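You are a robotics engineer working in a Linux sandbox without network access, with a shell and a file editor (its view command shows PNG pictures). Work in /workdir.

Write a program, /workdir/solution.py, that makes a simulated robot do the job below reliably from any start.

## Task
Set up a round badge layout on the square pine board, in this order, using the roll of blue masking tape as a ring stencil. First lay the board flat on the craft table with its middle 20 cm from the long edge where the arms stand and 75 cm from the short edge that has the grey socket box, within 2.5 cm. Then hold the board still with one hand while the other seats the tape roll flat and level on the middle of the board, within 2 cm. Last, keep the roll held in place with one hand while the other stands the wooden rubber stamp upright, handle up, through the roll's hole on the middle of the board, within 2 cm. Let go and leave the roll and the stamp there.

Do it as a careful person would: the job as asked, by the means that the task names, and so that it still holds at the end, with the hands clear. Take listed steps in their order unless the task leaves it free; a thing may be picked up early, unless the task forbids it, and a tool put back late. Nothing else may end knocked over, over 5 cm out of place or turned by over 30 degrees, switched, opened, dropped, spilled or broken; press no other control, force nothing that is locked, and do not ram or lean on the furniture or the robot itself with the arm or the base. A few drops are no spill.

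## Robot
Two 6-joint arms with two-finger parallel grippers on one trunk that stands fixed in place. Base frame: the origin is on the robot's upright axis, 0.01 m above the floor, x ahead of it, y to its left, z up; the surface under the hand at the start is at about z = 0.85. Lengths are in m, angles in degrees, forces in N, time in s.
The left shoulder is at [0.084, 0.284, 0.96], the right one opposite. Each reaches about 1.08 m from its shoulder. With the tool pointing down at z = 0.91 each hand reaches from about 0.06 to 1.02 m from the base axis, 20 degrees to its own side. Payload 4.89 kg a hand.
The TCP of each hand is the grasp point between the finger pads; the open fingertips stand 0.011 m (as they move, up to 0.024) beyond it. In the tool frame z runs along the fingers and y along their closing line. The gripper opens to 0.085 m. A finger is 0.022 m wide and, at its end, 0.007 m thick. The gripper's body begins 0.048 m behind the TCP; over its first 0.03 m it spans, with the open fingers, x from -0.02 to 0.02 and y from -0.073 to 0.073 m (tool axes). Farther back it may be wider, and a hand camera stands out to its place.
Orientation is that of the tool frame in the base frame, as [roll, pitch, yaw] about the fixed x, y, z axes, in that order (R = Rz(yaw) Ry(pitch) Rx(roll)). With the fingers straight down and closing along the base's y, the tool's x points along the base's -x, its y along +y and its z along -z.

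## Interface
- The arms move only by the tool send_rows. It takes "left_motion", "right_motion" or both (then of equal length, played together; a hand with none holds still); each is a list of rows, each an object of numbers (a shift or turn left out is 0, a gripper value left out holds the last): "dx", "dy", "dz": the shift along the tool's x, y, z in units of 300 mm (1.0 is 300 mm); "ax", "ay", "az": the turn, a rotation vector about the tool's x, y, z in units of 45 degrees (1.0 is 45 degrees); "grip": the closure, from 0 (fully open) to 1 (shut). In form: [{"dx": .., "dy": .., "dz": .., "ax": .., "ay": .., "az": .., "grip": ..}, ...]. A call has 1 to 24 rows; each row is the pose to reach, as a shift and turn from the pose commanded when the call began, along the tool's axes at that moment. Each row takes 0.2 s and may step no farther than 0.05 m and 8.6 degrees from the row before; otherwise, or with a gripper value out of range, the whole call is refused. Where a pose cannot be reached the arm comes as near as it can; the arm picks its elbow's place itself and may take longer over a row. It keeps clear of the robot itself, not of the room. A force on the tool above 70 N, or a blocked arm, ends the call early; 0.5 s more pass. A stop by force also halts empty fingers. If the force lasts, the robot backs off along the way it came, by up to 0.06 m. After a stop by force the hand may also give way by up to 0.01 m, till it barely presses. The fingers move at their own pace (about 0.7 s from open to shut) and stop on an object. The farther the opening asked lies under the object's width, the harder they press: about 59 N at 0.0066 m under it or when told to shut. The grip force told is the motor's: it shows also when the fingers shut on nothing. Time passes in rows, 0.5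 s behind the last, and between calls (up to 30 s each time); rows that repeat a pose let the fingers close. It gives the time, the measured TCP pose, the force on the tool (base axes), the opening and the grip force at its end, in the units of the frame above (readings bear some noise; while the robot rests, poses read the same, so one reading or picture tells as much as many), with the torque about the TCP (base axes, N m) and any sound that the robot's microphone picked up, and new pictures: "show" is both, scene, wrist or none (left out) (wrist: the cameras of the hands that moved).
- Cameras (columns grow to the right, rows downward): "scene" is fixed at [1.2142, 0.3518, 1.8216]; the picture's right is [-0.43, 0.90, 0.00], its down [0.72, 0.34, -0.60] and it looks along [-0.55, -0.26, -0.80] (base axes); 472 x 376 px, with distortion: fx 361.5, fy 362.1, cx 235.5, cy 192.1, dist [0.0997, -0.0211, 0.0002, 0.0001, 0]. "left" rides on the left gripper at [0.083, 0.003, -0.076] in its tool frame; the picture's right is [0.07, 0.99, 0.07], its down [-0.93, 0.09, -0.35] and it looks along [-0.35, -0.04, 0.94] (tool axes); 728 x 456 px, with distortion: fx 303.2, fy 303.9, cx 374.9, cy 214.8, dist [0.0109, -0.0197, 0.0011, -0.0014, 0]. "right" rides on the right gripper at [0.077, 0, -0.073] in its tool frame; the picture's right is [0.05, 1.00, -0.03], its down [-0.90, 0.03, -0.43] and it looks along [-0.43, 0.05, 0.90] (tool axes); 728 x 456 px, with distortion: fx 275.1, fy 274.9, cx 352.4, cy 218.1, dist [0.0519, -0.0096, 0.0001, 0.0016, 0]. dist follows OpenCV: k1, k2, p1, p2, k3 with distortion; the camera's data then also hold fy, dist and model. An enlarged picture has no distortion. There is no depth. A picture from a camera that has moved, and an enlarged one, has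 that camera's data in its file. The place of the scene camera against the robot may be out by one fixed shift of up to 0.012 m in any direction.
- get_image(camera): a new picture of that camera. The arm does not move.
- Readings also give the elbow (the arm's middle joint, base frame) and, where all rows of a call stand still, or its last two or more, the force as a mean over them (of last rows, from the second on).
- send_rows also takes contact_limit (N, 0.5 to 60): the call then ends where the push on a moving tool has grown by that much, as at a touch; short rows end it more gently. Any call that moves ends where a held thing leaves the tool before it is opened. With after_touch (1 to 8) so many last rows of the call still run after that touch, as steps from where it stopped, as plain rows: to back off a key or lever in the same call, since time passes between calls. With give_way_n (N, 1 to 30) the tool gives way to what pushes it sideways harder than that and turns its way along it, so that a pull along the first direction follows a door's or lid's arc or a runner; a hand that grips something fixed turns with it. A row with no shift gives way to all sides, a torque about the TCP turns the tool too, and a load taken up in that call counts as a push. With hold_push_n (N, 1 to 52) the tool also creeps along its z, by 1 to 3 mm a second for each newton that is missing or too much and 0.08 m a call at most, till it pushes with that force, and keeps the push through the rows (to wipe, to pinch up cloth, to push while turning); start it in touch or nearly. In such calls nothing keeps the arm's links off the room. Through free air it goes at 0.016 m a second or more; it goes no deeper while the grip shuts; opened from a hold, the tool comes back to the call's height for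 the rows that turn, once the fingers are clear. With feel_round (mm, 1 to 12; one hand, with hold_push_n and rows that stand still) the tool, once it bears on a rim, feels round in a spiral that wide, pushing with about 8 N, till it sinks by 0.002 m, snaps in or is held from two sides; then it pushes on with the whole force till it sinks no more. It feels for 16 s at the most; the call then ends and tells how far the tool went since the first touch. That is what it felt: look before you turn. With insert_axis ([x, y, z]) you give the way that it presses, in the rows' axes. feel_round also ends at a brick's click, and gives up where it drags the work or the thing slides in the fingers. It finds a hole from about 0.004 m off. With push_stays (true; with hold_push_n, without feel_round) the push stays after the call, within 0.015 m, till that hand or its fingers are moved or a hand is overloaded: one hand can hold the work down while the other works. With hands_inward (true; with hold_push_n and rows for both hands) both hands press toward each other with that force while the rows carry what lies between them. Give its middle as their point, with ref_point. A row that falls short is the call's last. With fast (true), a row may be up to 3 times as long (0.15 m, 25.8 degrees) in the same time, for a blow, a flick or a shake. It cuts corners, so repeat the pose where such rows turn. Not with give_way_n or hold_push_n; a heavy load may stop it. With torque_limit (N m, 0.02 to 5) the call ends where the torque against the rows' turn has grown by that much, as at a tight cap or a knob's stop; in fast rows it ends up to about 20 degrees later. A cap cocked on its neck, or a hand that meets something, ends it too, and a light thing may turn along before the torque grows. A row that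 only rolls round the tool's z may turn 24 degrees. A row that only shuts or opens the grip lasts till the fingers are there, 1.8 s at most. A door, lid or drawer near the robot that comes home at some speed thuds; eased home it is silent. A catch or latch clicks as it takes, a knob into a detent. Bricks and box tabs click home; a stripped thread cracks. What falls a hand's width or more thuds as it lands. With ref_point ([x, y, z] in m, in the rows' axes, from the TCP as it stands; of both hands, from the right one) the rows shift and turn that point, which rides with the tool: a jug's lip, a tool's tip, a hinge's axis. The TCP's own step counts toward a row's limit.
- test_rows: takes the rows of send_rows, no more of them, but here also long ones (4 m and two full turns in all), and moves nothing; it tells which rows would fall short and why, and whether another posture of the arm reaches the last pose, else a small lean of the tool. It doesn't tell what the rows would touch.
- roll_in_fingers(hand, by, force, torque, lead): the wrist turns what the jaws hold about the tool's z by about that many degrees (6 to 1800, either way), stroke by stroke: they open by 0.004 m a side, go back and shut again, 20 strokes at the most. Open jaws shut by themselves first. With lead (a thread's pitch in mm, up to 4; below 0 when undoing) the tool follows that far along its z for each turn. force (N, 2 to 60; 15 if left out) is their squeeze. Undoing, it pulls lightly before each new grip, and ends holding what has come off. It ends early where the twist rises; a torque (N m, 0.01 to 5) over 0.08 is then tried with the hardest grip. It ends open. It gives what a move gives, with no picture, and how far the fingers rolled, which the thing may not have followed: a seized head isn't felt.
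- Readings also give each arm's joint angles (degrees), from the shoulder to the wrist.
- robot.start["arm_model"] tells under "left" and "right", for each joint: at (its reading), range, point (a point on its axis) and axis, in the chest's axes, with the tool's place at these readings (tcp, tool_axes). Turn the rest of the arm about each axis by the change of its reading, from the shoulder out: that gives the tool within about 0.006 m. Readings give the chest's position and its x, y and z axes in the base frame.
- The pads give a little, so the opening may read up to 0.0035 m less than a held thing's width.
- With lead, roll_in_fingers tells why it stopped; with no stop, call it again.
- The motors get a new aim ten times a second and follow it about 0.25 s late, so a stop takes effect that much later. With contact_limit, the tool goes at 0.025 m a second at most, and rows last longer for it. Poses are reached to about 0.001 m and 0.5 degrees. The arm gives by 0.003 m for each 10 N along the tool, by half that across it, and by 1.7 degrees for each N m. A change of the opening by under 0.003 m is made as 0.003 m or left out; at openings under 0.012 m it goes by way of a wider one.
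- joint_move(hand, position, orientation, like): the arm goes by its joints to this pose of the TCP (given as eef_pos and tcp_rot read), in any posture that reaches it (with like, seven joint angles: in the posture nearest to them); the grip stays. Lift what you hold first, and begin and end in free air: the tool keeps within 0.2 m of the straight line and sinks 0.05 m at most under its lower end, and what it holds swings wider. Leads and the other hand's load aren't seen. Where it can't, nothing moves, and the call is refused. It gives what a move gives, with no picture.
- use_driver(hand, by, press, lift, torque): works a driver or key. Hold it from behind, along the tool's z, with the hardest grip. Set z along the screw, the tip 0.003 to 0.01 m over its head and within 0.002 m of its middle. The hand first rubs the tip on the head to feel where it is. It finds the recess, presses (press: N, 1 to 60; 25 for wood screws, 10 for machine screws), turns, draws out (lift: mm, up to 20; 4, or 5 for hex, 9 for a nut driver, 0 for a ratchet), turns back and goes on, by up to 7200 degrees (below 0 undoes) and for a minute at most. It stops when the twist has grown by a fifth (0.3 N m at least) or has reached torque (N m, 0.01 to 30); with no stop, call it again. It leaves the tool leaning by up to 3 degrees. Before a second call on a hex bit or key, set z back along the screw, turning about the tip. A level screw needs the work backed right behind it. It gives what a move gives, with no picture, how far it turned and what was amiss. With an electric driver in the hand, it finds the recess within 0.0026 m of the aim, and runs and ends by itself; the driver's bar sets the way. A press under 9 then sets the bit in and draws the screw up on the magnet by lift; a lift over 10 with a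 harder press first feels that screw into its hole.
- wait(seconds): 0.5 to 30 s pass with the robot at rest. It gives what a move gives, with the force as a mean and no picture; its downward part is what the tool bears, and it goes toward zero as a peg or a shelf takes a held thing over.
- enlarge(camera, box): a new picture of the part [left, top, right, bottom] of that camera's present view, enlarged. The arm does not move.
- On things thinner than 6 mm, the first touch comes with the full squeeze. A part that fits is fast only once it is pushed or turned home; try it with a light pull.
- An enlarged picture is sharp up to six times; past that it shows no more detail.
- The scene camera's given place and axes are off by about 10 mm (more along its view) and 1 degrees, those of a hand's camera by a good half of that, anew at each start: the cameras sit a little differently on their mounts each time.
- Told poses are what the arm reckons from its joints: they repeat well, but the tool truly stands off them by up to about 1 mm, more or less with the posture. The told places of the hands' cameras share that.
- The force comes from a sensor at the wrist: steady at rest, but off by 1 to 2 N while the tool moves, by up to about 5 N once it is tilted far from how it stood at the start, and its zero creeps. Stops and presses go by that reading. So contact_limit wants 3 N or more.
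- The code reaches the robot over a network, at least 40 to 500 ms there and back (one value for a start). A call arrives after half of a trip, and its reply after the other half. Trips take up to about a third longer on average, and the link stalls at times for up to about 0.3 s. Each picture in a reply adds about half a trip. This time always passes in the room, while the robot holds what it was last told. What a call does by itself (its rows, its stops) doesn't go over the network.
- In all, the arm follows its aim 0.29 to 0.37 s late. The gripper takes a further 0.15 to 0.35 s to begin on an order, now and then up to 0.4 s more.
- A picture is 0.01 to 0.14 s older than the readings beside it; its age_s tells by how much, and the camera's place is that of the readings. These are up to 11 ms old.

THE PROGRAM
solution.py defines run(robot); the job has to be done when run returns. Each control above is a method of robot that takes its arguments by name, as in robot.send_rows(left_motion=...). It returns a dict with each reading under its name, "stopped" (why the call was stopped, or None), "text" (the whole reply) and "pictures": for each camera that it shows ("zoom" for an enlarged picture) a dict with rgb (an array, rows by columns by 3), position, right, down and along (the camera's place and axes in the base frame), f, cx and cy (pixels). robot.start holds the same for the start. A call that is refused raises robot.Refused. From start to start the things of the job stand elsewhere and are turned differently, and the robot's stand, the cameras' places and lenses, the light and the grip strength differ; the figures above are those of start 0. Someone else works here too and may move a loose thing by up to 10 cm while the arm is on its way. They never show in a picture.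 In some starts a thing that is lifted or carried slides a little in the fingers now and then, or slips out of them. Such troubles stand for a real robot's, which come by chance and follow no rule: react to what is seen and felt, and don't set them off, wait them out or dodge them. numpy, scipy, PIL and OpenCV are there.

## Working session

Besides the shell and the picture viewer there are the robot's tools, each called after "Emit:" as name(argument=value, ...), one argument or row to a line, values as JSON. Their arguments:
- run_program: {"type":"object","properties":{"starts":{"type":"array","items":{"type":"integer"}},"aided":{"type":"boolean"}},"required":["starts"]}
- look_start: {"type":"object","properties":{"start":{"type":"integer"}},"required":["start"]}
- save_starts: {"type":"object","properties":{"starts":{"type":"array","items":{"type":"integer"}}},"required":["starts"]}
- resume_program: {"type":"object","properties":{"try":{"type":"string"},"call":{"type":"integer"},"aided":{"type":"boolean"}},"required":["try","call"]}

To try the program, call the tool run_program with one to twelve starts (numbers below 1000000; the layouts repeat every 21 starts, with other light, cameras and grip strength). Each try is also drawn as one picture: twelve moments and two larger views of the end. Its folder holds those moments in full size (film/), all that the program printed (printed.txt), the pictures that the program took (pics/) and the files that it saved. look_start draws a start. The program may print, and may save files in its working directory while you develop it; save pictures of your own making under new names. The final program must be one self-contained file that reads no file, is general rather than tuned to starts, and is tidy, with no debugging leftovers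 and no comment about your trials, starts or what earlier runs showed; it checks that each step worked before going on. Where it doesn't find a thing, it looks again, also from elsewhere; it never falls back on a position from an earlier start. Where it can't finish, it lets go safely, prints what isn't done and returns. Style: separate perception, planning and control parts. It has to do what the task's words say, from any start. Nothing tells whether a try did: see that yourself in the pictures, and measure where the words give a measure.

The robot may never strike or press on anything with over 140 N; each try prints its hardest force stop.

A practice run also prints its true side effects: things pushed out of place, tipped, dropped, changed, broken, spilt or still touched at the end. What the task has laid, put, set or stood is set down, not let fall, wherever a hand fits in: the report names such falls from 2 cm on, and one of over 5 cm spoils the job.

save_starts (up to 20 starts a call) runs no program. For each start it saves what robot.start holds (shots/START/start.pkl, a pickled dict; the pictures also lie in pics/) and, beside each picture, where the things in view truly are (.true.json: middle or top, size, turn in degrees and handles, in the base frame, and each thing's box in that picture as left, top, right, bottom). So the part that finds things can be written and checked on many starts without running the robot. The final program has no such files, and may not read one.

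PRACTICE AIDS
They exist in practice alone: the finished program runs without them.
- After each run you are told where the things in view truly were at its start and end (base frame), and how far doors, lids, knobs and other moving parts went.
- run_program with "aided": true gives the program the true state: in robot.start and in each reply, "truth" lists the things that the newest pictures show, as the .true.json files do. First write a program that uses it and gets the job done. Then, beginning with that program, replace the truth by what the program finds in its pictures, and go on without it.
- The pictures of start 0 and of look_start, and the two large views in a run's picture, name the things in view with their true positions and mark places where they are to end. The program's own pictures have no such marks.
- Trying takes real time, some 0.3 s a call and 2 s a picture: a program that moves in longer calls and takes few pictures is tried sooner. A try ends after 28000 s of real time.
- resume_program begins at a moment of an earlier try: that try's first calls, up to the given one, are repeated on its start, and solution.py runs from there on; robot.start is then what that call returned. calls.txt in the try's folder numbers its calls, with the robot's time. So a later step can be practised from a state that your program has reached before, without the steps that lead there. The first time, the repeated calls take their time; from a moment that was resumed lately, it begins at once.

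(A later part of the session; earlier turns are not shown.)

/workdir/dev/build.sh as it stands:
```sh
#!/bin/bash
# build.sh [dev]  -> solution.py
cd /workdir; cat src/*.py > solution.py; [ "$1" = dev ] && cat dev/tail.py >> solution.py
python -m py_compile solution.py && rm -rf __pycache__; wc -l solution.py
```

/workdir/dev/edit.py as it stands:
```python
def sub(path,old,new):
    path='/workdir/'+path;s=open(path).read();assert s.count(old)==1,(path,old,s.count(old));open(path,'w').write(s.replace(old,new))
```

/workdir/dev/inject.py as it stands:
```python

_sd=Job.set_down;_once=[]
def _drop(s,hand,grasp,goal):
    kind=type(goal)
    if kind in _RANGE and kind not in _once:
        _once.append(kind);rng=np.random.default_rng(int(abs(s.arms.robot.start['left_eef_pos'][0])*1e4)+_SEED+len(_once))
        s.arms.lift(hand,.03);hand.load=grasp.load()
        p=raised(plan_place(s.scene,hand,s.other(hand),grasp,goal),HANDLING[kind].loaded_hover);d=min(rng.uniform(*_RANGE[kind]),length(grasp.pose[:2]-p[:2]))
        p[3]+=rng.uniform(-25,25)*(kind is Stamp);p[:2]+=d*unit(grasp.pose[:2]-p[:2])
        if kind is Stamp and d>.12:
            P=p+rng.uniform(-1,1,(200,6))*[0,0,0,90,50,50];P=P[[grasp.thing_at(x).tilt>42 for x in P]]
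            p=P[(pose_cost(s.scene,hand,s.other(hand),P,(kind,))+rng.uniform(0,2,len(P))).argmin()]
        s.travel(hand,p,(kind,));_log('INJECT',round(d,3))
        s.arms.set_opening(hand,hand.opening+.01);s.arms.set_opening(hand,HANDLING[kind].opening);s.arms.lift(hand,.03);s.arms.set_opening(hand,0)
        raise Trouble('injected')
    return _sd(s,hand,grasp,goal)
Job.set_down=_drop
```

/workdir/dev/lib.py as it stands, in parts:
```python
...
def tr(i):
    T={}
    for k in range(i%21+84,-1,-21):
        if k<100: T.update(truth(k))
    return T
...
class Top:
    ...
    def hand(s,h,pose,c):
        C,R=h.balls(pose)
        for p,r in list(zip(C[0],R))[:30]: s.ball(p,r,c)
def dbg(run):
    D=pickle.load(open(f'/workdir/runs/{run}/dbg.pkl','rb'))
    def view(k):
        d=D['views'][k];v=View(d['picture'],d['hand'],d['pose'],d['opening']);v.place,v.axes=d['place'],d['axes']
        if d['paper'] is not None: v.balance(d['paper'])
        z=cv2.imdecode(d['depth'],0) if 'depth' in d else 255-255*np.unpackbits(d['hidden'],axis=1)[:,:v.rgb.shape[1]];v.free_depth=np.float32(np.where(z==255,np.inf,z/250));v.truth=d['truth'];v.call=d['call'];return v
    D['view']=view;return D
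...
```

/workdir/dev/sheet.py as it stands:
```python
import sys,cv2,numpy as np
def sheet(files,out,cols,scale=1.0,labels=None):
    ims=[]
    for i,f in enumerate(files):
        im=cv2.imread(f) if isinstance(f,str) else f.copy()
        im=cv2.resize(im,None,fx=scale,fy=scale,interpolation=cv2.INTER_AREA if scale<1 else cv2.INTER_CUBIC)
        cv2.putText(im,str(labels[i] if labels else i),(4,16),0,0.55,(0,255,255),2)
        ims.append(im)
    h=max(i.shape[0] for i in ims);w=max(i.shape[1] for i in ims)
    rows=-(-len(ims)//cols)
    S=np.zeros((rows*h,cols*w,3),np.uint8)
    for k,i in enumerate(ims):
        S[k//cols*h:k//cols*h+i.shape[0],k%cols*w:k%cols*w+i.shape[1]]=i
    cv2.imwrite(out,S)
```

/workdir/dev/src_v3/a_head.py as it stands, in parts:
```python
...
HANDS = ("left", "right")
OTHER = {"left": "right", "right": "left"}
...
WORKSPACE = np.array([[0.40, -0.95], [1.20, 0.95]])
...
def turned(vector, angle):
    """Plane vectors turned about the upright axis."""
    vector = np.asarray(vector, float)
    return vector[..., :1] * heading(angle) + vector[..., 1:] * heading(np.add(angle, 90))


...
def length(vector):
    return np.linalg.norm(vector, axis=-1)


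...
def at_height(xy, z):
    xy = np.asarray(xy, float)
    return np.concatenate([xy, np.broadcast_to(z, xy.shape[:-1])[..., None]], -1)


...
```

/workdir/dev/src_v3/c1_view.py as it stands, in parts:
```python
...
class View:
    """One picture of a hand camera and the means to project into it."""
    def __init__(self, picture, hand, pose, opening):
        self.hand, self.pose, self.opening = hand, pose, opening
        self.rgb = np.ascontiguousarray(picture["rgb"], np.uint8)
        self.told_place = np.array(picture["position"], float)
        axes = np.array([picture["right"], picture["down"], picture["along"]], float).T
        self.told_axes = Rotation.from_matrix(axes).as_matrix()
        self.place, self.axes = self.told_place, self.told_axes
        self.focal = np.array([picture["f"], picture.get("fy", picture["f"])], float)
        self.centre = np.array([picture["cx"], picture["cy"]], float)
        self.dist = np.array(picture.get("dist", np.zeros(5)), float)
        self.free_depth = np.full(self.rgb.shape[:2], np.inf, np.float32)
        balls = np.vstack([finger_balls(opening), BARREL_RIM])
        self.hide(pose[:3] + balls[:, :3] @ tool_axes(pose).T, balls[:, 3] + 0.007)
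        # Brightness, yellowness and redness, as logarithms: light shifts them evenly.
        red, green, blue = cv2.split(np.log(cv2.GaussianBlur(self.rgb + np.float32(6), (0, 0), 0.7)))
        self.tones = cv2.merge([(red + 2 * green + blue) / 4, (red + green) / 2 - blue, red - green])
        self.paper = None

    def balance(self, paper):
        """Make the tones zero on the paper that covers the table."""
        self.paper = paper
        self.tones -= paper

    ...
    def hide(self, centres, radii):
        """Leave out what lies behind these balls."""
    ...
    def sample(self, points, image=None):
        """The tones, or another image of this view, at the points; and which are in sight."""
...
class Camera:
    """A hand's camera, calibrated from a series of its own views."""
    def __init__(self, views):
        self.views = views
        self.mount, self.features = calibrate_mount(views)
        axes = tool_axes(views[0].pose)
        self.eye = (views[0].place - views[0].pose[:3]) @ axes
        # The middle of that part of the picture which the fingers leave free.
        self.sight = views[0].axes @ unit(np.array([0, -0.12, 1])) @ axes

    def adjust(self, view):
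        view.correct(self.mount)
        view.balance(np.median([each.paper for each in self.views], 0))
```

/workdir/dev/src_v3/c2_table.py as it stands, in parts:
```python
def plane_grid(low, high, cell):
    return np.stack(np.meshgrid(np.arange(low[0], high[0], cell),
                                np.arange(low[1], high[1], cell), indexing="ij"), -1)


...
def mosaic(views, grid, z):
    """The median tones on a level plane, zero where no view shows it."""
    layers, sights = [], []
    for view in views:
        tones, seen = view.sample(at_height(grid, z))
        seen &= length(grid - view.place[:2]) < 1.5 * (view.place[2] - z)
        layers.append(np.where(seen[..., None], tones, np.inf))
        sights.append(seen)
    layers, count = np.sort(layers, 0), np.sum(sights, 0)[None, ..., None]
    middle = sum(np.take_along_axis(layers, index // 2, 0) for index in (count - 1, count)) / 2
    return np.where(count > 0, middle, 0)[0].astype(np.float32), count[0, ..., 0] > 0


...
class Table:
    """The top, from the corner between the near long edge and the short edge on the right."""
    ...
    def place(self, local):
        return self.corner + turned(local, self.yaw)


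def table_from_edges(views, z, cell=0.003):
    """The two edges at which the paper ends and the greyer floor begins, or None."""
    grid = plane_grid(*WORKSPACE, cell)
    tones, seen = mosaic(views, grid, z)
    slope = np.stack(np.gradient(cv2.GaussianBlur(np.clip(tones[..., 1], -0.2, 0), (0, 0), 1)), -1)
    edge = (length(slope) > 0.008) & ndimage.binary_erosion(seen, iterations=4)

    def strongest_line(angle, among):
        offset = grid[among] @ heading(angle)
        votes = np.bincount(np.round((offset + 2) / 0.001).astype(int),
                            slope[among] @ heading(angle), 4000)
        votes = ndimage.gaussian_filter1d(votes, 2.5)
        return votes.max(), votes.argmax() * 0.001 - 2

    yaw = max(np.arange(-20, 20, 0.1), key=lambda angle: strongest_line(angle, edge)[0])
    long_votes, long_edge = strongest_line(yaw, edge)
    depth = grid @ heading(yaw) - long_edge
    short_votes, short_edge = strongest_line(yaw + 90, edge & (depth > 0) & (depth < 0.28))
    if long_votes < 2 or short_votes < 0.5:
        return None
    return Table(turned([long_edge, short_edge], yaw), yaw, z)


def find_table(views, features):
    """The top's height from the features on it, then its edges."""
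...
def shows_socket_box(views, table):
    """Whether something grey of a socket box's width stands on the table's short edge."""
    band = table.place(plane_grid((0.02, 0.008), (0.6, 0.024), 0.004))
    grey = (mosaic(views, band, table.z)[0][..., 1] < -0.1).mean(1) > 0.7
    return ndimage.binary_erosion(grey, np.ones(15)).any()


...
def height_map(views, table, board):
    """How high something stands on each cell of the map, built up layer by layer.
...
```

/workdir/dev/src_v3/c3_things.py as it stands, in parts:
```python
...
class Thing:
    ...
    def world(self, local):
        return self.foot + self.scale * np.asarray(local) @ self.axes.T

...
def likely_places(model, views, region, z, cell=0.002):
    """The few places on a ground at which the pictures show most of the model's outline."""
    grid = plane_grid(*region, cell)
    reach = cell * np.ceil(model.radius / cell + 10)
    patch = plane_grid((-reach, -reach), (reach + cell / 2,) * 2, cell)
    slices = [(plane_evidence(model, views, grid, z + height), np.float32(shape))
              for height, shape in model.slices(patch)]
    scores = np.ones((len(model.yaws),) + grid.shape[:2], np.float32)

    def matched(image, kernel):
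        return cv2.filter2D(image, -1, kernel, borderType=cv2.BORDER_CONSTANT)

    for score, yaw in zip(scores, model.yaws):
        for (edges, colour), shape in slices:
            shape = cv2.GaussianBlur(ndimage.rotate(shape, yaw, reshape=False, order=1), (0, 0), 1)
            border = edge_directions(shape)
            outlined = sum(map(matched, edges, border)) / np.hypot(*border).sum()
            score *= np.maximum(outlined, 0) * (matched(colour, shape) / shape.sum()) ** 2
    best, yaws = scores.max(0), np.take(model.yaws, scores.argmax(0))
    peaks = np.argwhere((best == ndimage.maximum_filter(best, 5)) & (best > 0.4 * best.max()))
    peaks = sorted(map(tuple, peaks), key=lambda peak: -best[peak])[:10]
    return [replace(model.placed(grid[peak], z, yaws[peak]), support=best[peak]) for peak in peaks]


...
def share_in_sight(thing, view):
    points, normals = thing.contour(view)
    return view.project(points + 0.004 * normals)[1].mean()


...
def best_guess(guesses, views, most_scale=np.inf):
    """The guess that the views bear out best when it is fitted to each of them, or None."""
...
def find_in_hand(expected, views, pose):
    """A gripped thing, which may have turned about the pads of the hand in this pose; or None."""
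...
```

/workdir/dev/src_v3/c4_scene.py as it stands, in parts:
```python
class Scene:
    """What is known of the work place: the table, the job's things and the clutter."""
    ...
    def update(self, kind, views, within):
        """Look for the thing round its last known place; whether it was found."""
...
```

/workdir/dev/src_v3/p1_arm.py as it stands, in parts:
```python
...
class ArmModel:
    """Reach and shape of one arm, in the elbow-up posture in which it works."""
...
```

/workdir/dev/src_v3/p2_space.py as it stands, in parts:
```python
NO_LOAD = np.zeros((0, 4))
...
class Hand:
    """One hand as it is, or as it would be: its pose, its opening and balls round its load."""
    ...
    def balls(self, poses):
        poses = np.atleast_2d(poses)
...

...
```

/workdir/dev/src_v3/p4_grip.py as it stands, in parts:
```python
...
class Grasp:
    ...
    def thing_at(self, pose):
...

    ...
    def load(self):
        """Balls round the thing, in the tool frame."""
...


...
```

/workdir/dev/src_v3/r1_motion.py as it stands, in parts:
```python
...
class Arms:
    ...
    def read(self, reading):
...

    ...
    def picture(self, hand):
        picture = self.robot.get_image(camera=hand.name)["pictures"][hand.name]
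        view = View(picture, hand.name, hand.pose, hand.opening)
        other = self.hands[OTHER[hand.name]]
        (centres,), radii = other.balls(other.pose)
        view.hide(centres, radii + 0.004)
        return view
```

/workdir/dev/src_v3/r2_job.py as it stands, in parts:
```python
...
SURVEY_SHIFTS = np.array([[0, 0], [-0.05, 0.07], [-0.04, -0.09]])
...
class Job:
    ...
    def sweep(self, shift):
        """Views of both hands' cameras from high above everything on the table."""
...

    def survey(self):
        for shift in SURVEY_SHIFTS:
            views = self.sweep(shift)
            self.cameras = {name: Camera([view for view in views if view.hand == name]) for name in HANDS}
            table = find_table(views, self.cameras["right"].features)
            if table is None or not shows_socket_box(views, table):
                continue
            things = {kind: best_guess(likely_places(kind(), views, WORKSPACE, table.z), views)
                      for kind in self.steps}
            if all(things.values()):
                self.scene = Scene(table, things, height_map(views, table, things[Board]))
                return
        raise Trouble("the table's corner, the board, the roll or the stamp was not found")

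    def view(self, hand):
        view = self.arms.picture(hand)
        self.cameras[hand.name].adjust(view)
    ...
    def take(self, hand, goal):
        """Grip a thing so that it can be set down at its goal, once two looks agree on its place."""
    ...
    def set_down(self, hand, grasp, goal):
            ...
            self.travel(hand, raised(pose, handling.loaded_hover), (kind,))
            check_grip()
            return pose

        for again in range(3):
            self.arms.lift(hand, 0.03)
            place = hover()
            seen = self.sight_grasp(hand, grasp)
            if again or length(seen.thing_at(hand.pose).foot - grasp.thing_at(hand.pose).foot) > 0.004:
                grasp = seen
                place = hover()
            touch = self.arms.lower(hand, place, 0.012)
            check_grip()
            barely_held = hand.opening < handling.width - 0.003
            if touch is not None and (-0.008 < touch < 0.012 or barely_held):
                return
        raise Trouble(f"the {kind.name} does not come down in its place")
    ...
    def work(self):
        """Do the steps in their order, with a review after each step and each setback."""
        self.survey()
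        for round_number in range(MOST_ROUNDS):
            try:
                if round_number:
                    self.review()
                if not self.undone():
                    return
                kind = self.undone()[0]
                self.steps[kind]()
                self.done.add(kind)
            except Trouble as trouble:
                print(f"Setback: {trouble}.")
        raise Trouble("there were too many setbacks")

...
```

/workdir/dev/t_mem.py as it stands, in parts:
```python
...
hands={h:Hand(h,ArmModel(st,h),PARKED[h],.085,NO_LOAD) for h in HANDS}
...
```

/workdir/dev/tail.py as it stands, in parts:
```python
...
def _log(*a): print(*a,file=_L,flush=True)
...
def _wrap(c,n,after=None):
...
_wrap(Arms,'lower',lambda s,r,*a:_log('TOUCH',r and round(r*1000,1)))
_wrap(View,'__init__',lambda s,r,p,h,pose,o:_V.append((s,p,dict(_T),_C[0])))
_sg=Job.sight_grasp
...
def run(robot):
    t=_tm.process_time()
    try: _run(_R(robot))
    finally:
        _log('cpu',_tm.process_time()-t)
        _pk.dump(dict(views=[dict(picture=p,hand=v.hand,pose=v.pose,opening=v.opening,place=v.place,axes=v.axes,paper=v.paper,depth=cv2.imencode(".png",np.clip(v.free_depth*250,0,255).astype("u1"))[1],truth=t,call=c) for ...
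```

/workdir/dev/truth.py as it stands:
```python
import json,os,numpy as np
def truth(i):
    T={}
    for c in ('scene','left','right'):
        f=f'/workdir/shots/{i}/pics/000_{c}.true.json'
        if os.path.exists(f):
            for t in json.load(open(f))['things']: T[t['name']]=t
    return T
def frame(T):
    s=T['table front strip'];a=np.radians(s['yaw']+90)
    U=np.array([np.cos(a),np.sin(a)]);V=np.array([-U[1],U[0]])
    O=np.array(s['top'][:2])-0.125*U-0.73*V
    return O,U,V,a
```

View /workdir/view/a.png

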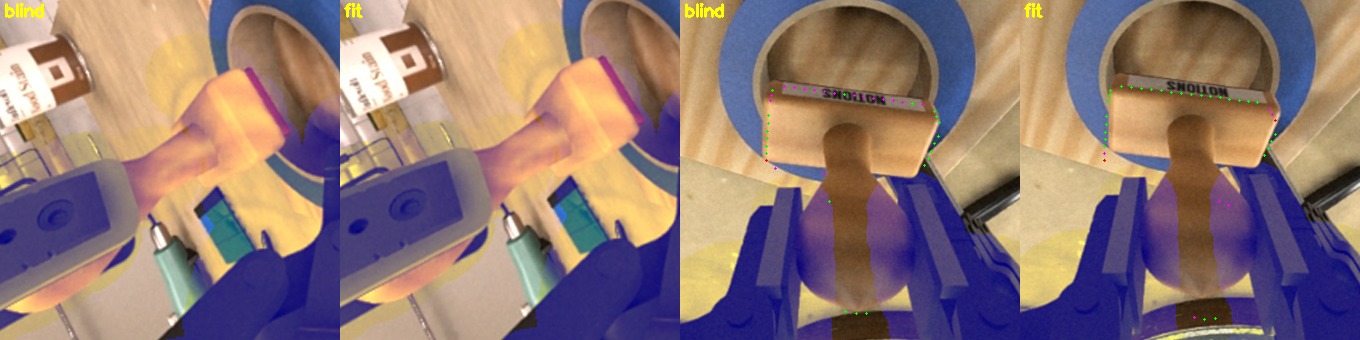

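```bash
cd /workdir && cat > dev/t_inhand2.py <<'E'
exec(open('/workdir/dev/lib.py').read())
import os
if not os.path.exists('/workdir/dev/inhand.pkl'):
    C=[]
    for f in sorted(glob.glob('/workdir/runs/019_*/dbg.pkl')+glob.glob('/workdir/runs/02*/dbg.pkl')):
        run=f.split('/')[-2];D=dbg(run)
        for g in D['grasps']:
            if g[5] and g[5]['call']==g[6]:
                C.append((run,g,[d for d in D['views'] if g[6]-2<=d['call']<g[6]],D['start']))
    pickle.dump(C,open('/workdir/dev/inhand.pkl','wb'))
C=pickle.load(open('/workdir/dev/inhand.pkl','rb'))
def mk(ds,st,old):
    V=[]
    for d in ds:
        v=View(d['picture'],d['hand'],d['pose'],d['opening']);v.place,v.axes=d['place'],d['axes'];v.balance(d['paper'])
        if old: z=cv2.imdecode(d['depth'],0);v.free_depth=np.float32(np.where(z==255,np.inf,z/250))
        else:
            for o in ds:
                if o is not d:
                    c,r=Hand(o['hand'],ArmModel(st,o['hand']),o['pose'],o['opening'],NO_LOAD).balls(o['pose']);v.hide(c[0],r+.004)
        V.append(v)
    return V
if __name__=='__main__':
  R={'Roll':[],'Stamp':[]}
  for i,(run,g,ds,st) in enumerate(C):
    if len(ds)<2: continue
    e=globals()[g[1]](**g[2]);m=[0,0,.0125 if g[1]=='Roll' else .039];row=[]
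    for q in (e,find_in_hand(e,mk(ds,st,1),g[4]),find_in_hand(e,mk(ds,st,0),g[4])):
        row+=[1000*length((q.world(m)-g[5]['centre'])[:2]),abs(q.tilt-g[5]['tilt']),q.support] if q else [np.nan]*3
    R[g[1]].append(row+[min(share_in_sight(e,v) for v in mk(ds,st,0))])
    if not(row[3]<2.5 and row[6]<2.5 and row[4]<2.5 and row[7]<2.5): print(i,run[4:],g[1],g[5]['tilt'],np.round(row,1))
  for k,r in R.items(): print(k,len(r));print(np.nanpercentile(r,[10,50,90,100],axis=0).round(2))
E
python3 dev/t_inhand2.py
```

```text
0 start100 Roll 11 [ 3.8 11.   0.8  4.3  0.5  1.   3.2  0.8  0.9]
1 start107 Roll 5 [2.2 4.7 0.9 3.7 0.7 1.  2.3 0.4 0.9]
4 start108 Roll 2 [1.9 1.8 0.9 3.9 0.3 1.  3.8 0.5 1. ]
6 start112 Roll 5 [1.8 4.9 0.9 4.2 2.1 0.9 2.9 1.2 0.8]
9 start114 Stamp 0 [1.4 0.3 0.9 2.6 2.8 0.8 0.9 2.  0.9]
28 start123 Roll 7 [2.9 6.9 0.9 3.1 1.8 0.8 nan nan nan]
34 start128 Roll 0 [2.9 0.  1.  2.7 1.2 1.  1.9 0.1 1. ]
47 start135 Stamp 0 [1.2 0.1 0.9 0.7 2.3 1.  0.7 2.5 0.9]
54 start139 Stamp 4 [3.2 3.8 0.8 3.4 3.5 0.9 2.6 1.9 0.9]
55 start139 Stamp 6 [2.7 5.8 0.8 2.5 5.7 0.8 0.7 5.7 0.8]
56 start139 Stamp 0 [2.  0.1 1.  3.3 3.5 0.9 2.4 2.5 0.9]
58 start140 Stamp 0 [1.7 0.4 1.  1.3 1.3 0.9 0.3 3.1 0.9]
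60 start142 Stamp 0 [1.6 0.  0.9 2.3 2.4 0.9 2.3 4.  0.9]
Roll 26
[[ 0.98  0.1   0.89  0.79  0.19  0.95  0.61  0.12  0.93  0.54]
 [ 1.73  0.3   1.    1.19  0.52  1.    1.06  0.38  0.99  0.57]
 [ 2.89  4.77  1.    3.81  1.56  1.    2.65  0.88  1.    0.61]
 [ 3.82 11.    1.    4.26  2.07  1.    3.81  1.45  1.    0.62]]
Stamp 24
[[0.54 0.14 0.84 0.33 0.45 0.84 0.28 0.37 0.85 0.46]
 [1.22 0.38 0.93 1.15 1.64 0.93 0.73 1.15 0.92 0.53]
 [2.27 0.84 1.   2.57 3.28 0.99 2.29 2.9  0.96 0.6 ]
 [3.23 5.83 1.   3.38 5.7  1.   2.6  5.75 0.97 0.6 ]]
```

```bash
cd /workdir && python3 - <<'E'
import sys;sys.path.insert(0,'dev')
from edit import sub
sub('src/r1_motion.py','''        other = self.hands[OTHER[hand.name]]
        (centres,)''','''        other = replace(self.hands[OTHER[hand.name]], load=NO_LOAD)
        (centres,)''')
sub('src/r2_job.py','grasp.thing_at(hand.pose).foot) > 0.004:','grasp.thing_at(hand.pose).foot) > 0.006:')
sub('src/c1_view.py','''        self.views = views
        self.mount''','''        self.paper = None
        self.mount''')
sub('src/c1_view.py','''        view.balance(np.median([each.paper for each in self.views], 0))
''','''        view.balance(self.paper)
''')
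sub('src/r2_job.py','''    def survey(self):
        for shift in SURVEY_SHIFTS:
            views = self.sweep(shift)
            self.cameras = {name: Camera([view for view in views if view.hand == name]) for name in HANDS}
            table = find_table(views, self.cameras["right"].features)
            if table is None or not shows_socket_box(views, table):
                continue
            things = {kind: best_guess(likely_places(kind(), views, WORKSPACE, table.z), views)
                      for kind in self.steps}
            if all(things.values()):
                self.scene = Scene(table, things, height_map(views, table, things[Board]))
                return
''','''    def survey(self):
        """Calibrate the cameras; returns the table, the job's things and the map of heights."""
        for shift in SURVEY_SHIFTS:
            views = self.sweep(shift)
            series = {name: [view for view in views if view.hand == name] for name in HANDS}
            self.cameras = {name: Camera(series[name]) for name in HANDS}
            table = find_table(views, self.cameras["right"].features)
            if table is None or not shows_socket_box(views, table):
                continue
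            for name, camera in self.cameras.items():
                camera.paper = np.median([view.paper for view in series[name]], 0)
            things = {kind: best_guess(likely_places(kind(), views, WORKSPACE, table.z), views)
                      for kind in self.steps}
            if all(things.values()):
                return table, things, height_map(views, table, things[Board])
''')
sub('src/r2_job.py','''        self.survey()
''','''        self.scene = Scene(*self.survey())
''')
sub('src/c3_things.py','''    scores = np.ones((len(model.yaws),) + grid.shape[:2], np.float32)
''','''    best, yaws = np.zeros((2,) + grid.shape[:2], np.float32)
''')
sub('src/c3_things.py','''    for score, yaw in zip(scores, model.yaws):
''','''    for yaw in model.yaws:
        score = np.ones_like(best)
''')
sub('src/c3_things.py','''    best, yaws = scores.max(0), np.take(model.yaws, scores.argmax(0))
''','''        best, yaws = np.maximum(best, score), np.where(score > best, yaw, yaws)
''')
sub('src/c2_table.py','''    layers, sights = [], []
    for view in views:
        tones, seen = view.sample(at_height(grid, z))
        seen &= length(grid - view.place[:2]) < 1.5 * (view.place[2] - z)
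        layers.append(np.where(seen[..., None], tones, np.inf))
        sights.append(seen)
    layers, count = np.sort(layers, 0), np.sum(sights, 0)[None, ..., None]
''','''    layers = np.full((len(views), *grid.shape[:2], 3), np.inf, np.float32)
    for layer, view in zip(layers, views):
        tones, seen = view.sample(at_height(grid, z))
        seen &= length(grid - view.place[:2]) < 1.5 * (view.place[2] - z)
        layer[seen] = tones[seen]
    layers.sort(0)
    count = np.isfinite(layers[..., :1]).sum(0, keepdims=True)
''')
E
python3 dev/t_mem.py
```

```text
import         peak 94 now 94  t 0.5
views          peak 216 now 216  t 0.7
cameras        peak 292 now 227  t 3.6
table          peak 283 now 235  t 4.8
board          peak 288 now 245  t 7.3
tape roll      peak 288 now 244  t 8.1
stamp          peak 291 now 229  t 11.3
heights        peak 271 now 271  t 13.2
scene          peak 388 now 274  t 13.4
freed          peak 274 now 257  t 13.4
push           peak 289 now 258  t 13.9
look           peak 258 now 258  t 13.9
route          peak 258 now 258  t 14.0
team           peak 258 now 258  t 16.0
look2          peak 258 now 258  t 16.0
Table(corner=array([ 0.6399, -0.7273]), yaw=np.float64(1.7000000000003084), z=np.float64(0.8639999999999908)) [array([0.8175, 0.0283, 0.864 ]), array([ 0.7225, -0.3267,  0.864 ]), array([ 0.7749, -0.4509,  0.864 ])] 782.7199999999999 [  0.7942   0.5007   0.8749 -88.5934   0.       0.    ]
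```

```bash
cd /workdir && python3 - <<'E'
import sys,re;sys.path.insert(0,'dev')
from edit import sub
sub('dev/tail.py',"_wrap(View,'__init__',lambda s,r,p,h,pose,o:_V.append((s,p,dict(_T),_C[0])))",
"""_wrap(View,'__init__',lambda s,r,p,h,pose,o:(_V.append(dict(picture=p,truth=dict(_T),call=_C[0])),setattr(s,'rec',_V[-1])))
View.__del__=lambda v:v.rec.update(hand=v.hand,pose=v.pose,opening=v.opening,place=v.place,axes=v.axes,paper=v.paper,depth=cv2.imencode(".png",np.clip(v.free_depth*250,0,255).astype("u1"))[1])""")
t=open('dev/tail.py').read()
t=re.sub(r"views=\[dict\(picture=p,hand=v.hand.*? for v,p,t,c in _V\]","views=_V",t)
t=t.replace("_log('cpu',_tm.process_time()-t)","import gc,resource;gc.collect();_log('cpu',round(_tm.process_time()-t),'MB',resource.getrusage(0).ru_maxrss//1024)")
open('dev/tail.py','w').write(t)
E
dev/build.sh && python3 dev/lint.py; dev/build.sh dev
```

```text
1802 solution.py
unused local eye outline
unused run
1866 solution.py
```

Emit:
run_program(
  starts=[141,143,144,145,146,147,148,149,150,151],
  aided=true,
)

```text
start 141: the program ran to its end; ended at 299 s after 117 calls; force stops 0; side effects: none; picture: runs/023_start141/film.png
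truly, at the start (base frame, m): square pine plaque middle [0.639, 0.294, 0.858], turned 89.0 degrees; table front strip top [0.68, -0.011, 0.852], turned -89.0 degrees; masking tape middle [0.657, -0.409, 0.865], turned -41.0 degrees; rubber stamp middle [0.657, -0.536, 0.891], turned -91.0 degrees; ink bottle cap middle [0.653, -0.204, 0.976], turned -39.0 degrees; black ink bottle middle [0.653, -0.204, 0.916], turned -39.0 degrees; dark blue felt squeegee middle [0.871, -0.269, 0.855], turned -128.0 degrees; round paint brush middle [0.964, -0.205, 0.86], turned -15.0 degrees; wood stain tin middle [0.681, 0.534, 0.911], turned 162.0 degrees; wide flat glue brush middle [0.865, 0.119, 0.858], turned -2.0 degrees
truly, at the end (base frame, m): square pine plaque middle [0.756, 0.005, 0.858], turned 80.0 degrees; table front strip top [0.68, -0.011, 0.852], turned -89.0 degrees; masking tape middle [0.756, 0.005, 0.877], turned -43.0 degrees; rubber stamp middle [0.756, 0.004, 0.903], turned -38.0 degrees; wood stain tin middle [0.681, 0.534, 0.911], turned 162.0 degrees; ink bottle cap middle [0.653, -0.204, 0.976], turned -39.0 degrees; black ink bottle middle [0.653, -0.204, 0.916], turned -39.0 degrees; lid middle [0.89, 0.428, 0.96], turned 112.0 degrees
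truly, parts that move: heat tool switch slides from 0 (shut) to 9 (open) mm: 0 at the start, 0 to 0 on the way, 0 at the end
Done: the board is on its mark, with the tape roll and the stamp on its middle.

start 143: the program ran to its end; ended at 319 s after 117 calls; force stops 0; side effects: none; picture: runs/023_start143/film.png
truly, at the start (base frame, m): square pine plaque middle [0.81, 0.286, 0.872], turned -121.0 degrees; table front strip top [0.737, -0.054, 0.866], turned -93.0 degrees; masking tape middle [0.676, -0.467, 0.878], turned -86.0 degrees; rubber stamp middle [0.804, -0.52, 0.905], turned -78.0 degrees; ink bottle cap middle [0.815, -0.367, 0.99], turned -80.0 degrees; black ink bottle middle [0.815, -0.367, 0.93], turned -80.0 degrees; wide flat glue brush middle [0.929, 0.028, 0.872], turned 74.0 degrees
truly, at the end (base frame, m): square pine plaque middle [0.808, -0.041, 0.872], turned -80.0 degrees; table front strip top [0.737, -0.054, 0.866], turned -93.0 degrees; masking tape middle [0.807, -0.041, 0.89], turned -85.0 degrees; rubber stamp middle [0.807, -0.041, 0.917], turned -40.0 degrees; ink bottle cap middle [0.815, -0.367, 0.99], turned -80.0 degrees; black ink bottle middle [0.815, -0.367, 0.93], turned -80.0 degrees
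truly, parts that move: heat tool switch slides from 0 (shut) to 9 (open) mm: 0 at the start, 0 to 0 on the way, 0 at the end
Done: the board is on its mark, with the tape roll and the stamp on its middle.

start 144: the program ran to its end; ended at 134 s after 84 calls; force stops 0; side effects: none; picture: runs/023_start144/film.png
truly, at the start (base frame, m): square pine plaque middle [0.721, 0.126, 0.871], turned -100.0 degrees; table front strip top [0.695, -0.079, 0.865], turned -96.0 degrees; masking tape middle [0.673, -0.311, 0.877], turned -21.0 degrees; rubber stamp middle [0.568, -0.601, 0.904], turned -94.0 degrees; dark blue felt squeegee middle [0.868, -0.37, 0.867], turned -147.0 degrees
truly, at the end (base frame, m): square pine plaque middle [0.721, 0.126, 0.871], turned -100.0 degrees; table front strip top [0.695, -0.079, 0.865], turned -96.0 degrees; masking tape middle [0.673, -0.311, 0.877], turned -21.0 degrees; rubber stamp middle [0.568, -0.601, 0.904], turned -94.0 degrees; dark blue felt squeegee middle [0.868, -0.37, 0.867], turned -147.0 degrees; round paint brush middle [0.954, -0.304, 0.872], turned -22.0 degrees; heat tool switch middle [0.989, -0.593, 0.921], slid to 0.0 (shut 0.0, open 0.009); short speckled paper offcut middle [1.012, 0.398, 0.865], its own corners [[1.058, 0.366, 0.865], [0.984, 0.427, 0.865], [0.967, 0.428, 0.865], [1.051, 0.357, 0.865]], 100% lying open; craft heat tool middle [0.966, -0.59, 0.89], turned 174.0 degrees
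truly, parts that move: heat tool switch slides from 0 (shut) to 9 (open) mm: 0 at the start, 0 to 0 on the way, 0 at the end
Not done: placing the board, placing the tape roll, placing the stamp, because the table's corner, the board, the roll or the stamp was not found.

start 145: the program ran to its end; ended at 296 s after 127 calls; force stops 0; side effects: none; picture: runs/023_start145/film.png
truly, at the start (base frame, m): 
truly, at the end (base frame, m): square pine plaque middle [0.829, 0.029, 0.861], turned 0.0 degrees; table front strip top [0.754, 0.016, 0.855], turned -94.0 degrees; masking tape middle [0.829, 0.028, 0.879], turned -73.0 degrees; rubber stamp middle [0.828, 0.028, 0.906], turned -40.0 degrees; ink bottle cap middle [0.771, -0.173, 0.979], turned 120.0 degrees
truly, parts that move: heat tool switch slides from 0 (shut) to 9 (open) mm: 0 at the start, 0 to 0 on the way, 0 at the end
Done: the board is on its mark, with the tape roll and the stamp on its middle.

start 146: the program ran to its end; ended at 272 s after 110 calls; force stops 0; side effects: none; picture: runs/023_start146/film.png
truly, at the start (base frame, m): square pine plaque middle [0.726, 0.434, 0.872], turned 178.0 degrees; table front strip top [0.667, 0.04, 0.866], turned -91.0 degrees; masking tape middle [0.594, -0.316, 0.878], turned -39.0 degrees; rubber stamp middle [0.751, -0.409, 0.905], turned -97.0 degrees; glue bottle nozzle cap middle [0.759, -0.191, 1.068], turned 41.0 degrees; big white glue bottle middle [0.759, -0.191, 0.96], turned 41.0 degrees; lid middle [0.632, -0.623, 0.968], turned -178.0 degrees
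truly, at the end (base frame, m): square pine plaque middle [0.742, 0.057, 0.872], turned -173.0 degrees; table front strip top [0.667, 0.04, 0.866], turned -91.0 degrees; masking tape middle [0.742, 0.057, 0.89], turned -38.0 degrees; rubber stamp middle [0.74, 0.057, 0.917], turned -69.0 degrees; lid middle [0.632, -0.623, 0.968], turned -178.0 degrees; tea tin middle [0.632, -0.623, 0.92], turned -178.0 degrees; glue bottle nozzle cap middle [0.759, -0.191, 1.068], turned 41.0 degrees; big white glue bottle middle [0.759, -0.191, 0.96], turned 41.0 degrees
truly, parts that move: heat tool switch slides from 0 (shut) to 9 (open) mm: 0 at the start, 0 to 0 on the way, 0 at the end
Done: the board is on its mark, with the tape roll and the stamp on its middle.

start 147: the program ran to its end; ended at 254 s after 107 calls; force stops 0; side effects: none; picture: runs/023_start147/film.png
truly, at the start (base frame, m): square pine plaque middle [0.699, 0.506, 0.856], turned -178.0 degrees; table front strip top [0.682, 0.07, 0.85], turned -85.0 degrees; masking tape middle [0.627, -0.156, 0.863], turned 164.0 degrees; rubber stamp middle [0.79, -0.175, 0.889], turned -97.0 degrees; short speckled paper offcut middle [0.906, 0.597, 0.85], its own corners [[0.956, 0.574, 0.85], [0.873, 0.62, 0.85], [0.855, 0.618, 0.85], [0.951, 0.564, 0.85]], 100% lying open
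truly, at the end (base frame, m): square pine plaque middle [0.743, 0.092, 0.856], turned -174.0 degrees; table front strip top [0.682, 0.07, 0.85], turned -85.0 degrees; masking tape middle [0.743, 0.092, 0.875], turned 166.0 degrees; rubber stamp middle [0.741, 0.092, 0.901], turned -65.0 degrees
Done: the board is on its mark, with the tape roll and the stamp on its middle.

start 148: the program ran to its end; ended at 333 s after 127 calls; force stops 0; side effects: none; picture: runs/023_start148/film.png
truly, at the start (base frame, m): square pine plaque middle [0.738, 0.362, 0.858], turned 164.0 degrees; table front strip top [0.747, 0.007, 0.852], turned -92.0 degrees; masking tape middle [0.751, -0.222, 0.865], turned 112.0 degrees; rubber stamp middle [0.755, -0.399, 0.891], turned -93.0 degrees
truly, at the end (base frame, m): square pine plaque middle [0.821, 0.018, 0.858], turned 170.0 degrees; table front strip top [0.747, 0.007, 0.852], turned -92.0 degrees; masking tape middle [0.823, 0.018, 0.877], turned 112.0 degrees; rubber stamp middle [0.822, 0.016, 0.903], turned -42.0 degrees
truly, parts that move: heat tool switch slides from 0 (shut) to 9 (open) mm: 0 at the start, 0 to 0 on the way, 0 at the end
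Done: the board is on its mark, with the tape roll and the stamp on its middle.

start 149: the program ran to its end; ended at 258 s after 110 calls; force stops 0; side effects: none; picture: runs/023_start149/film.png
truly, at the start (base frame, m): square pine plaque middle [0.726, 0.272, 0.873], turned 102.0 degrees; table front strip top [0.731, 0.052, 0.867], turned -89.0 degrees; masking tape middle [0.71, -0.248, 0.88], turned -101.0 degrees; rubber stamp middle [0.754, -0.442, 0.906], turned -70.0 degrees; dark blue felt squeegee middle [0.944, -0.214, 0.87], turned -126.0 degrees
truly, at the end (base frame, m): square pine plaque middle [0.803, 0.071, 0.873], turned 115.0 degrees; table front strip top [0.731, 0.052, 0.867], turned -89.0 degrees; masking tape middle [0.802, 0.071, 0.892], turned -101.0 degrees; rubber stamp middle [0.802, 0.07, 0.918], turned -40.0 degrees; glue bottle nozzle cap middle [0.913, 0.461, 1.07], turned -49.0 degrees
truly, parts that move: heat tool switch slides from 0 (shut) to 9 (open) mm: 0 at the start, 0 to 0 on the way, 0 at the end
Done: the board is on its mark, with the tape roll and the stamp on its middle.

start 150: the program ran to its end; ended at 581 s after 208 calls; force stops 0; side effects: none; picture: runs/023_start150/film.png
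truly, at the start (base frame, m): square pine plaque middle [0.667, 0.289, 0.871], turned 7.0 degrees; table front strip top [0.675, 0.055, 0.865], turned -92.0 degrees; masking tape middle [0.75, -0.138, 0.877], turned 19.0 degrees; rubber stamp middle [0.735, -0.31, 0.904], turned -75.0 degrees; stain bottle nozzle cap middle [0.609, -0.43, 1.041], turned 68.0 degrees; lid middle [0.72, 0.585, 0.978], turned 123.0 degrees; brown stain squeeze bottle middle [0.612, -0.432, 0.945], turned 68.0 degrees; tea tin middle [0.72, 0.585, 0.925], turned 123.0 degrees; wide flat glue brush middle [0.868, 0.205, 0.871], turned 22.0 degrees; dark blue felt squeegee middle [0.936, -0.25, 0.867], turned -74.0 degrees; short speckled paper offcut middle [0.954, 0.555, 0.865], its own corners [[1.001, 0.527, 0.865], [0.923, 0.581, 0.865], [0.906, 0.581, 0.865], [0.995, 0.517, 0.865]], 100% lying open; round paint brush middle [0.951, -0.15, 0.872], turned -17.0 degrees
truly, at the end (base frame, m): square pine plaque middle [0.748, 0.059, 0.871], turned -10.0 degrees; table front strip top [0.675, 0.055, 0.865], turned -92.0 degrees; masking tape middle [0.747, 0.059, 0.889], turned 22.0 degrees; rubber stamp middle [0.746, 0.058, 0.916], turned -24.0 degrees; stain bottle nozzle cap middle [0.609, -0.43, 1.041], turned 68.0 degrees; brown stain squeeze bottle middle [0.612, -0.432, 0.945], turned 68.0 degrees; lid middle [0.72, 0.585, 0.978], turned 123.0 degrees; tea tin middle [0.72, 0.585, 0.925], turned 123.0 degrees
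truly, parts that move: heat tool switch slides from 0 (shut) to 9 (open) mm: 0 at the start, 0 to 0 on the way, 0 at the end
Setback: stopped in row 10 (right hand): the held thing left the tool; the commanded pose is now the measured one.
Setback: the stamp slipped out of the fingers.
Done: the board is on its mark, with the tape roll and the stamp on its middle.

start 151: the program ran to its end; ended at 279 s after 110 calls; force stops 0; side effects: none; picture: runs/023_start151/film.png
truly, at the start (base frame, m): square pine plaque middle [0.805, 0.446, 0.861], turned 71.0 degrees; table front strip top [0.705, 0.103, 0.855], turned -85.0 degrees; masking tape middle [0.785, -0.261, 0.867], turned -98.0 degrees; rubber stamp middle [0.676, -0.414, 0.894], turned -97.0 degrees; mug middle [0.678, -0.092, 0.906], turned -137.0 degrees; lid middle [0.613, 0.59, 0.958], turned -130.0 degrees; tea tin middle [0.613, 0.59, 0.909], turned -130.0 degrees
truly, at the end (base frame, m): square pine plaque middle [0.78, 0.126, 0.861], turned 94.0 degrees; table front strip top [0.705, 0.103, 0.855], turned -85.0 degrees; masking tape middle [0.781, 0.124, 0.879], turned -91.0 degrees; rubber stamp middle [0.781, 0.125, 0.906], turned -41.0 degrees; lid middle [0.613, 0.59, 0.958], turned -130.0 degrees; tea tin middle [0.613, 0.59, 0.909], turned -130.0 degrees; wood stain tin middle [0.668, 0.756, 0.914], turned -45.0 degrees
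Done: the board is on its mark, with the tape roll and the stamp on its middle.
```

```bash
cd /workdir && grep -h cpu runs/023*/log.txt | tr '\n' ' '; python3 - <<'E'
exec(open('dev/lib.py').read())
D=dbg('023_start144');ims=[]
for s in range(3):
    V=[View(d['picture'],d['hand'],d['pose'],d['opening']) for d in D['views'][18*s:18*s+18]]
    C={n:Camera([v for v in V if v.hand==n]) for n in HANDS}
    tb=find_table(V,C['right'].features);print(tb,tb and shows_socket_box(V,tb))
    z=tb.z if tb else .865
    for k in (Board,Roll,Stamp):
        q=best_guess(likely_places(k(),V,WORKSPACE,z),V);print('  ',k.name,q and (q.foot,round(q.support,2)))
    if s==0:
        t,seen=mosaic(V,plane_grid(*WORKSPACE,.003),z)
        ims=[cv2.cvtColor(np.clip(128+t[...,1]*500,0,255).astype('u1'),8),cv2.resize(V[7].rgb[...,::-1],(426,267))]
cv2.imwrite('view/a.png',np.hstack(ims))
E
```

```text
cpu 28 MB 369 cpu 26 MB 348 cpu 14 MB 415 cpu 27 MB 369 cpu 26 MB 438 cpu 27 MB 415 cpu 27 MB 368 cpu 26 MB 369 cpu 60 MB 369 cpu 25 MB 371 Table(corner=array([ 0.4917, -0.7917]), yaw=np.float64(-6.0999999999998025), z=np.float64(0.8634999999999908)) False
   board (array([0.7226, 0.1246, 0.8635]), np.float64(1.0))
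   tape roll (array([ 0.6729, -0.3107,  0.8635]), np.float64(1.0))
   stamp (array([ 0.5688, -0.599 ,  0.8635]), np.float64(0.96))
Table(corner=array([ 0.4929, -0.7919]), yaw=np.float64(-5.999999999999801), z=np.float64(0.8629999999999909)) False
   board (array([0.7224, 0.1245, 0.863 ]), np.float64(1.0))
   tape roll (array([ 0.6726, -0.3104,  0.863 ]), np.float64(1.0))
   stamp (array([ 0.5699, -0.6012,  0.863 ]), np.float64(0.97))
Table(corner=array([ 0.4917, -0.7917]), yaw=np.float64(-6.0999999999998025), z=np.float64(0.8639999999999908)) False
   board (array([0.7219, 0.1268, 0.864 ]), np.float64(1.0))
   tape roll (array([ 0.6726, -0.3108,  0.864 ]), np.float64(1.0))
   stamp (array([ 0.5691, -0.6002,  0.864 ]), np.float64(0.95))
```

View /workdir/view/a.png

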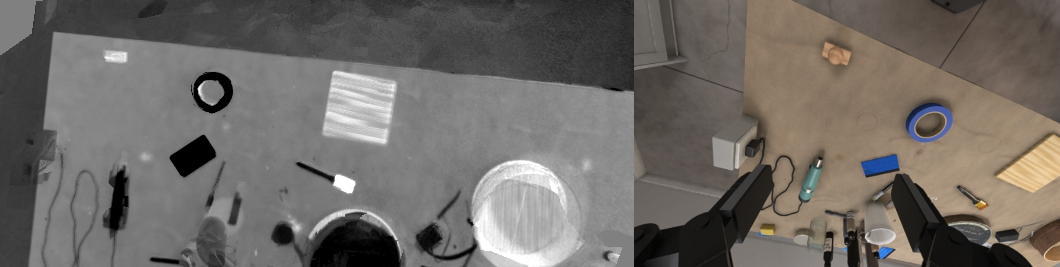

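```bash
cd /workdir && cat > dev/t_box.py <<'E'
exec(open('/workdir/dev/lib.py').read())
R={};runs={f.split('_start')[1].split('/')[0]:f for f in sorted(glob.glob('/workdir/runs/0*/dbg.pkl'))}
for s,f in list(runs.items())[int(sys.argv[1])::2]:
    D=dbg(f.split('/')[-2]);V=[D['view'](k) for k in range(18)]
    tb=Table(**D['scene'][0][0]) if D['scene'] else table_from_edges(V,.8635)
    band=tb.place(plane_grid((0.02,0.008),(0.6,0.024),0.004));t=mosaic(V,band,tb.z)[0]
    y=np.median(t[...,1],1);old=ndimage.maximum_filter1d(y,15,mode='constant').min()
    v=np.array([np.where(sn,tn[...,1],np.nan) for tn,sn in (w.sample(at_height(band,tb.z)) for w in V if length(w.place[:2]-band[70,0])<.55)])
    fl=np.median(mosaic(V,tb.place(plane_grid((-.05,.1),(-.02,1.2),.01)),tb.z)[0][...,1]);fs=np.median(mosaic(V,tb.place(plane_grid((.02,-.04),(.2,-.01),.01)),tb.z)[0][...,1])
    R[s]=[old,ndimage.uniform_filter1d(y,15).min(),ndimage.uniform_filter1d(y[:50],15).min(),np.median(y),ndimage.uniform_filter1d(y,15).argmin()*.004+.02,fl,fs]+([q['support'] for q in D['scene'][0][1].values()] if D['scene'] else [1,1,1])
pickle.dump(R,open(f'/workdir/dev/box{sys.argv[1]}.pkl','wb'))
E
python3 dev/t_box.py 0 & python3 dev/t_box.py 1; wait; python3 -c "
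import pickle,numpy as np
np.set_printoptions(suppress=True,linewidth=150)
R={**pickle.load(open('dev/box0.pkl','rb')),**pickle.load(open('dev/box1.pkl','rb'))};A=np.array(list(R.values()))
print(len(A),'old mean nobox median where floor floorshort supports');print(np.percentile(A,[0,5,50,95,100],axis=0).round(3))
for k in sorted(R,key=lambda k:-R[k][0])[:5]: print(k,np.round(R[k],3))"
```

```text
65 old mean nobox median where floor floorshort supports
[[-0.275 -0.287 -0.085 -0.028  0.328 -0.265 -0.27   0.938  1.     0.721]
 [-0.246 -0.257 -0.006 -0.004  0.332 -0.234 -0.246  1.     1.     0.853]
 [-0.177 -0.191  0.019  0.013  0.36  -0.167 -0.181  1.     1.     0.946]
 [-0.116 -0.126  0.042  0.026  0.39  -0.112 -0.116  1.     1.     1.   ]
 [-0.091 -0.108  0.051  0.035  0.408 -0.055 -0.077  1.     1.     1.   ]]
144 [-0.091 -0.108  0.014  0.012  0.328 -0.116 -0.137  1.     1.     1.   ]
121 [-0.104 -0.116  0.019  0.011  0.352 -0.113 -0.135  1.     1.     0.968]
123 [-0.11  -0.118  0.02   0.003  0.356 -0.153 -0.165  1.     1.     1.   ]
143 [-0.115 -0.157  0.026  0.016  0.376 -0.055 -0.077  1.     1.     1.   ]
106 [-0.119 -0.123  0.012  0.01   0.364 -0.14  -0.145  1.     1.     0.953]
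```

```bash
cd /workdir && python3 - <<'E'
import sys;sys.path.insert(0,'dev')
from edit import sub
sub('src/c2_table.py','[..., 1] < -0.1).mean(1) > 0.7','[..., 1] < -0.04).mean(1) > 0.7')
E
cat > dev/t_edges.py <<'E'
exec(open('/workdir/dev/lib.py').read())
import inspect
src=open('/workdir/src/c2_table.py').read().replace("    if long_votes <","    VOTES.append((long_votes,short_votes))\n    if long_votes <");exec(src)
R={};runs={f.split('_start')[1].split('/')[0]:f for f in sorted(glob.glob('/workdir/runs/0*/dbg.pkl'))}
for s,f in list(runs.items())[int(sys.argv[1])::2]:
    D=dbg(f.split('/')[-2]);V=[D['view'](k) for k in range(18)];VOTES=[]
    z=D['scene'][0][0]['z'] if D['scene'] else .8635
    tb=find_table(V,np.array([[0,0,z]]));O,U,W,a=frame(tr(int(s)));T=Table(O,np.degrees(a),z)
    e=turned(tb.place([.2,.75])-T.place([.2,.75]),-T.yaw)*1000 if tb else [99,99]
    m=lambda lo,hi:np.median(mosaic(V,T.place(plane_grid(lo,hi,.005)),z)[0].reshape(-1,3),0)
    R[s]=[*np.min(VOTES,0),*e,*(m((-.03,.1),(-.015,1.2))-m((.01,.1),(.02,1.2))),*(m((.02,-.02),(.2,-.01))-m((.02,.01),(.2,.02)))]
pickle.dump(R,open(f'/workdir/dev/box{sys.argv[1]}.pkl','wb'))
E
cat > dev/t_edges.sh <<'E'
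cd /workdir; python3 dev/t_edges.py 0 & python3 dev/t_edges.py 1; wait; python3 -c "
import pickle,numpy as np
np.set_printoptions(suppress=True,linewidth=150)
R={**pickle.load(open('dev/box0.pkl','rb')),**pickle.load(open('dev/box1.pkl','rb'))};A=np.array(list(R.values()))
print(len(A),'votes(2) markerr(2) longstep(3) shortstep(3)');print(np.percentile(A,[0,5,50,95,100],axis=0).round(2))
for k in sorted(R,key=lambda k:R[k][1])[:4]: print(k,np.round(R[k],2))"
E
bash dev/t_edges.sh
```

```text
65 votes(2) markerr(2) longstep(3) shortstep(3)
[[ 2.99  0.59 -3.79 -3.27 -0.78 -0.28 -0.15 -0.5  -0.3  -0.16]
 [ 4.68  0.88 -2.8  -2.7  -0.71 -0.24 -0.13 -0.45 -0.29 -0.15]
 [ 7.1   1.37 -1.42 -1.26 -0.41 -0.19 -0.08 -0.25 -0.21 -0.1 ]
 [ 8.64  1.57  0.13  0.15 -0.15 -0.11 -0.04 -0.11 -0.13 -0.06]
 [ 8.98  1.61  0.8   0.57  0.21 -0.06 -0.02 -0.07 -0.1  -0.04]]
143 [ 2.99  0.59 -2.8  -2.89 -0.7  -0.06 -0.05 -0.38 -0.1  -0.06]
138 [ 3.53  0.79 -2.1  -2.61 -0.3  -0.08 -0.06 -0.24 -0.12 -0.08]
113 [ 4.83  0.85 -1.23 -0.72 -0.21 -0.13 -0.11 -0.31 -0.13 -0.11]
130 [ 4.67  0.87 -2.08 -1.9  -0.37 -0.11 -0.11 -0.25 -0.13 -0.13]
```

```bash
cd /workdir && python3 - <<'E'
import sys;sys.path.insert(0,'dev')
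from edit import sub
sub('src/c2_table.py','''    slope = np.stack(np.gradient(cv2.GaussianBlur(np.clip(tones[..., 1], -0.2, 0), (0, 0), 1)), -1)
''','''    warmth = np.clip(tones @ np.float32([0.1, 0.7, 0.7]), -0.2, 0)
    slope = np.stack(np.gradient(cv2.GaussianBlur(warmth, (0, 0), 1)), -1)
''')
sub('src/c2_table.py','the paper ends and the greyer floor begins','the paper ends and the greyer, darker floor begins')
E
bash dev/t_edges.sh
```

```text
65 votes(2) markerr(2) longstep(3) shortstep(3)
[[ 5.84  1.08 -2.49 -2.63 -0.78 -0.28 -0.15 -0.5  -0.3  -0.16]
 [ 6.46  1.25 -2.22 -2.27 -0.71 -0.24 -0.13 -0.45 -0.29 -0.15]
 [ 8.26  1.52 -0.95 -0.93 -0.41 -0.19 -0.08 -0.25 -0.21 -0.1 ]
 [ 9.04  1.61  0.77  0.7  -0.15 -0.11 -0.04 -0.11 -0.13 -0.06]
 [ 9.25  1.65  1.2   1.57  0.21 -0.06 -0.02 -0.07 -0.1  -0.04]]
143 [ 6.75  1.08 -0.79 -1.9  -0.7  -0.06 -0.05 -0.38 -0.1  -0.06]
109 [ 6.97  1.15 -0.98 -2.27 -0.32 -0.13 -0.06 -0.17 -0.15 -0.07]
138 [ 5.96  1.24 -1.25 -2.26 -0.3  -0.08 -0.06 -0.24 -0.12 -0.08]
120 [ 7.78  1.25  0.28 -1.4  -0.35 -0.21 -0.04 -0.12 -0.21 -0.04]
```

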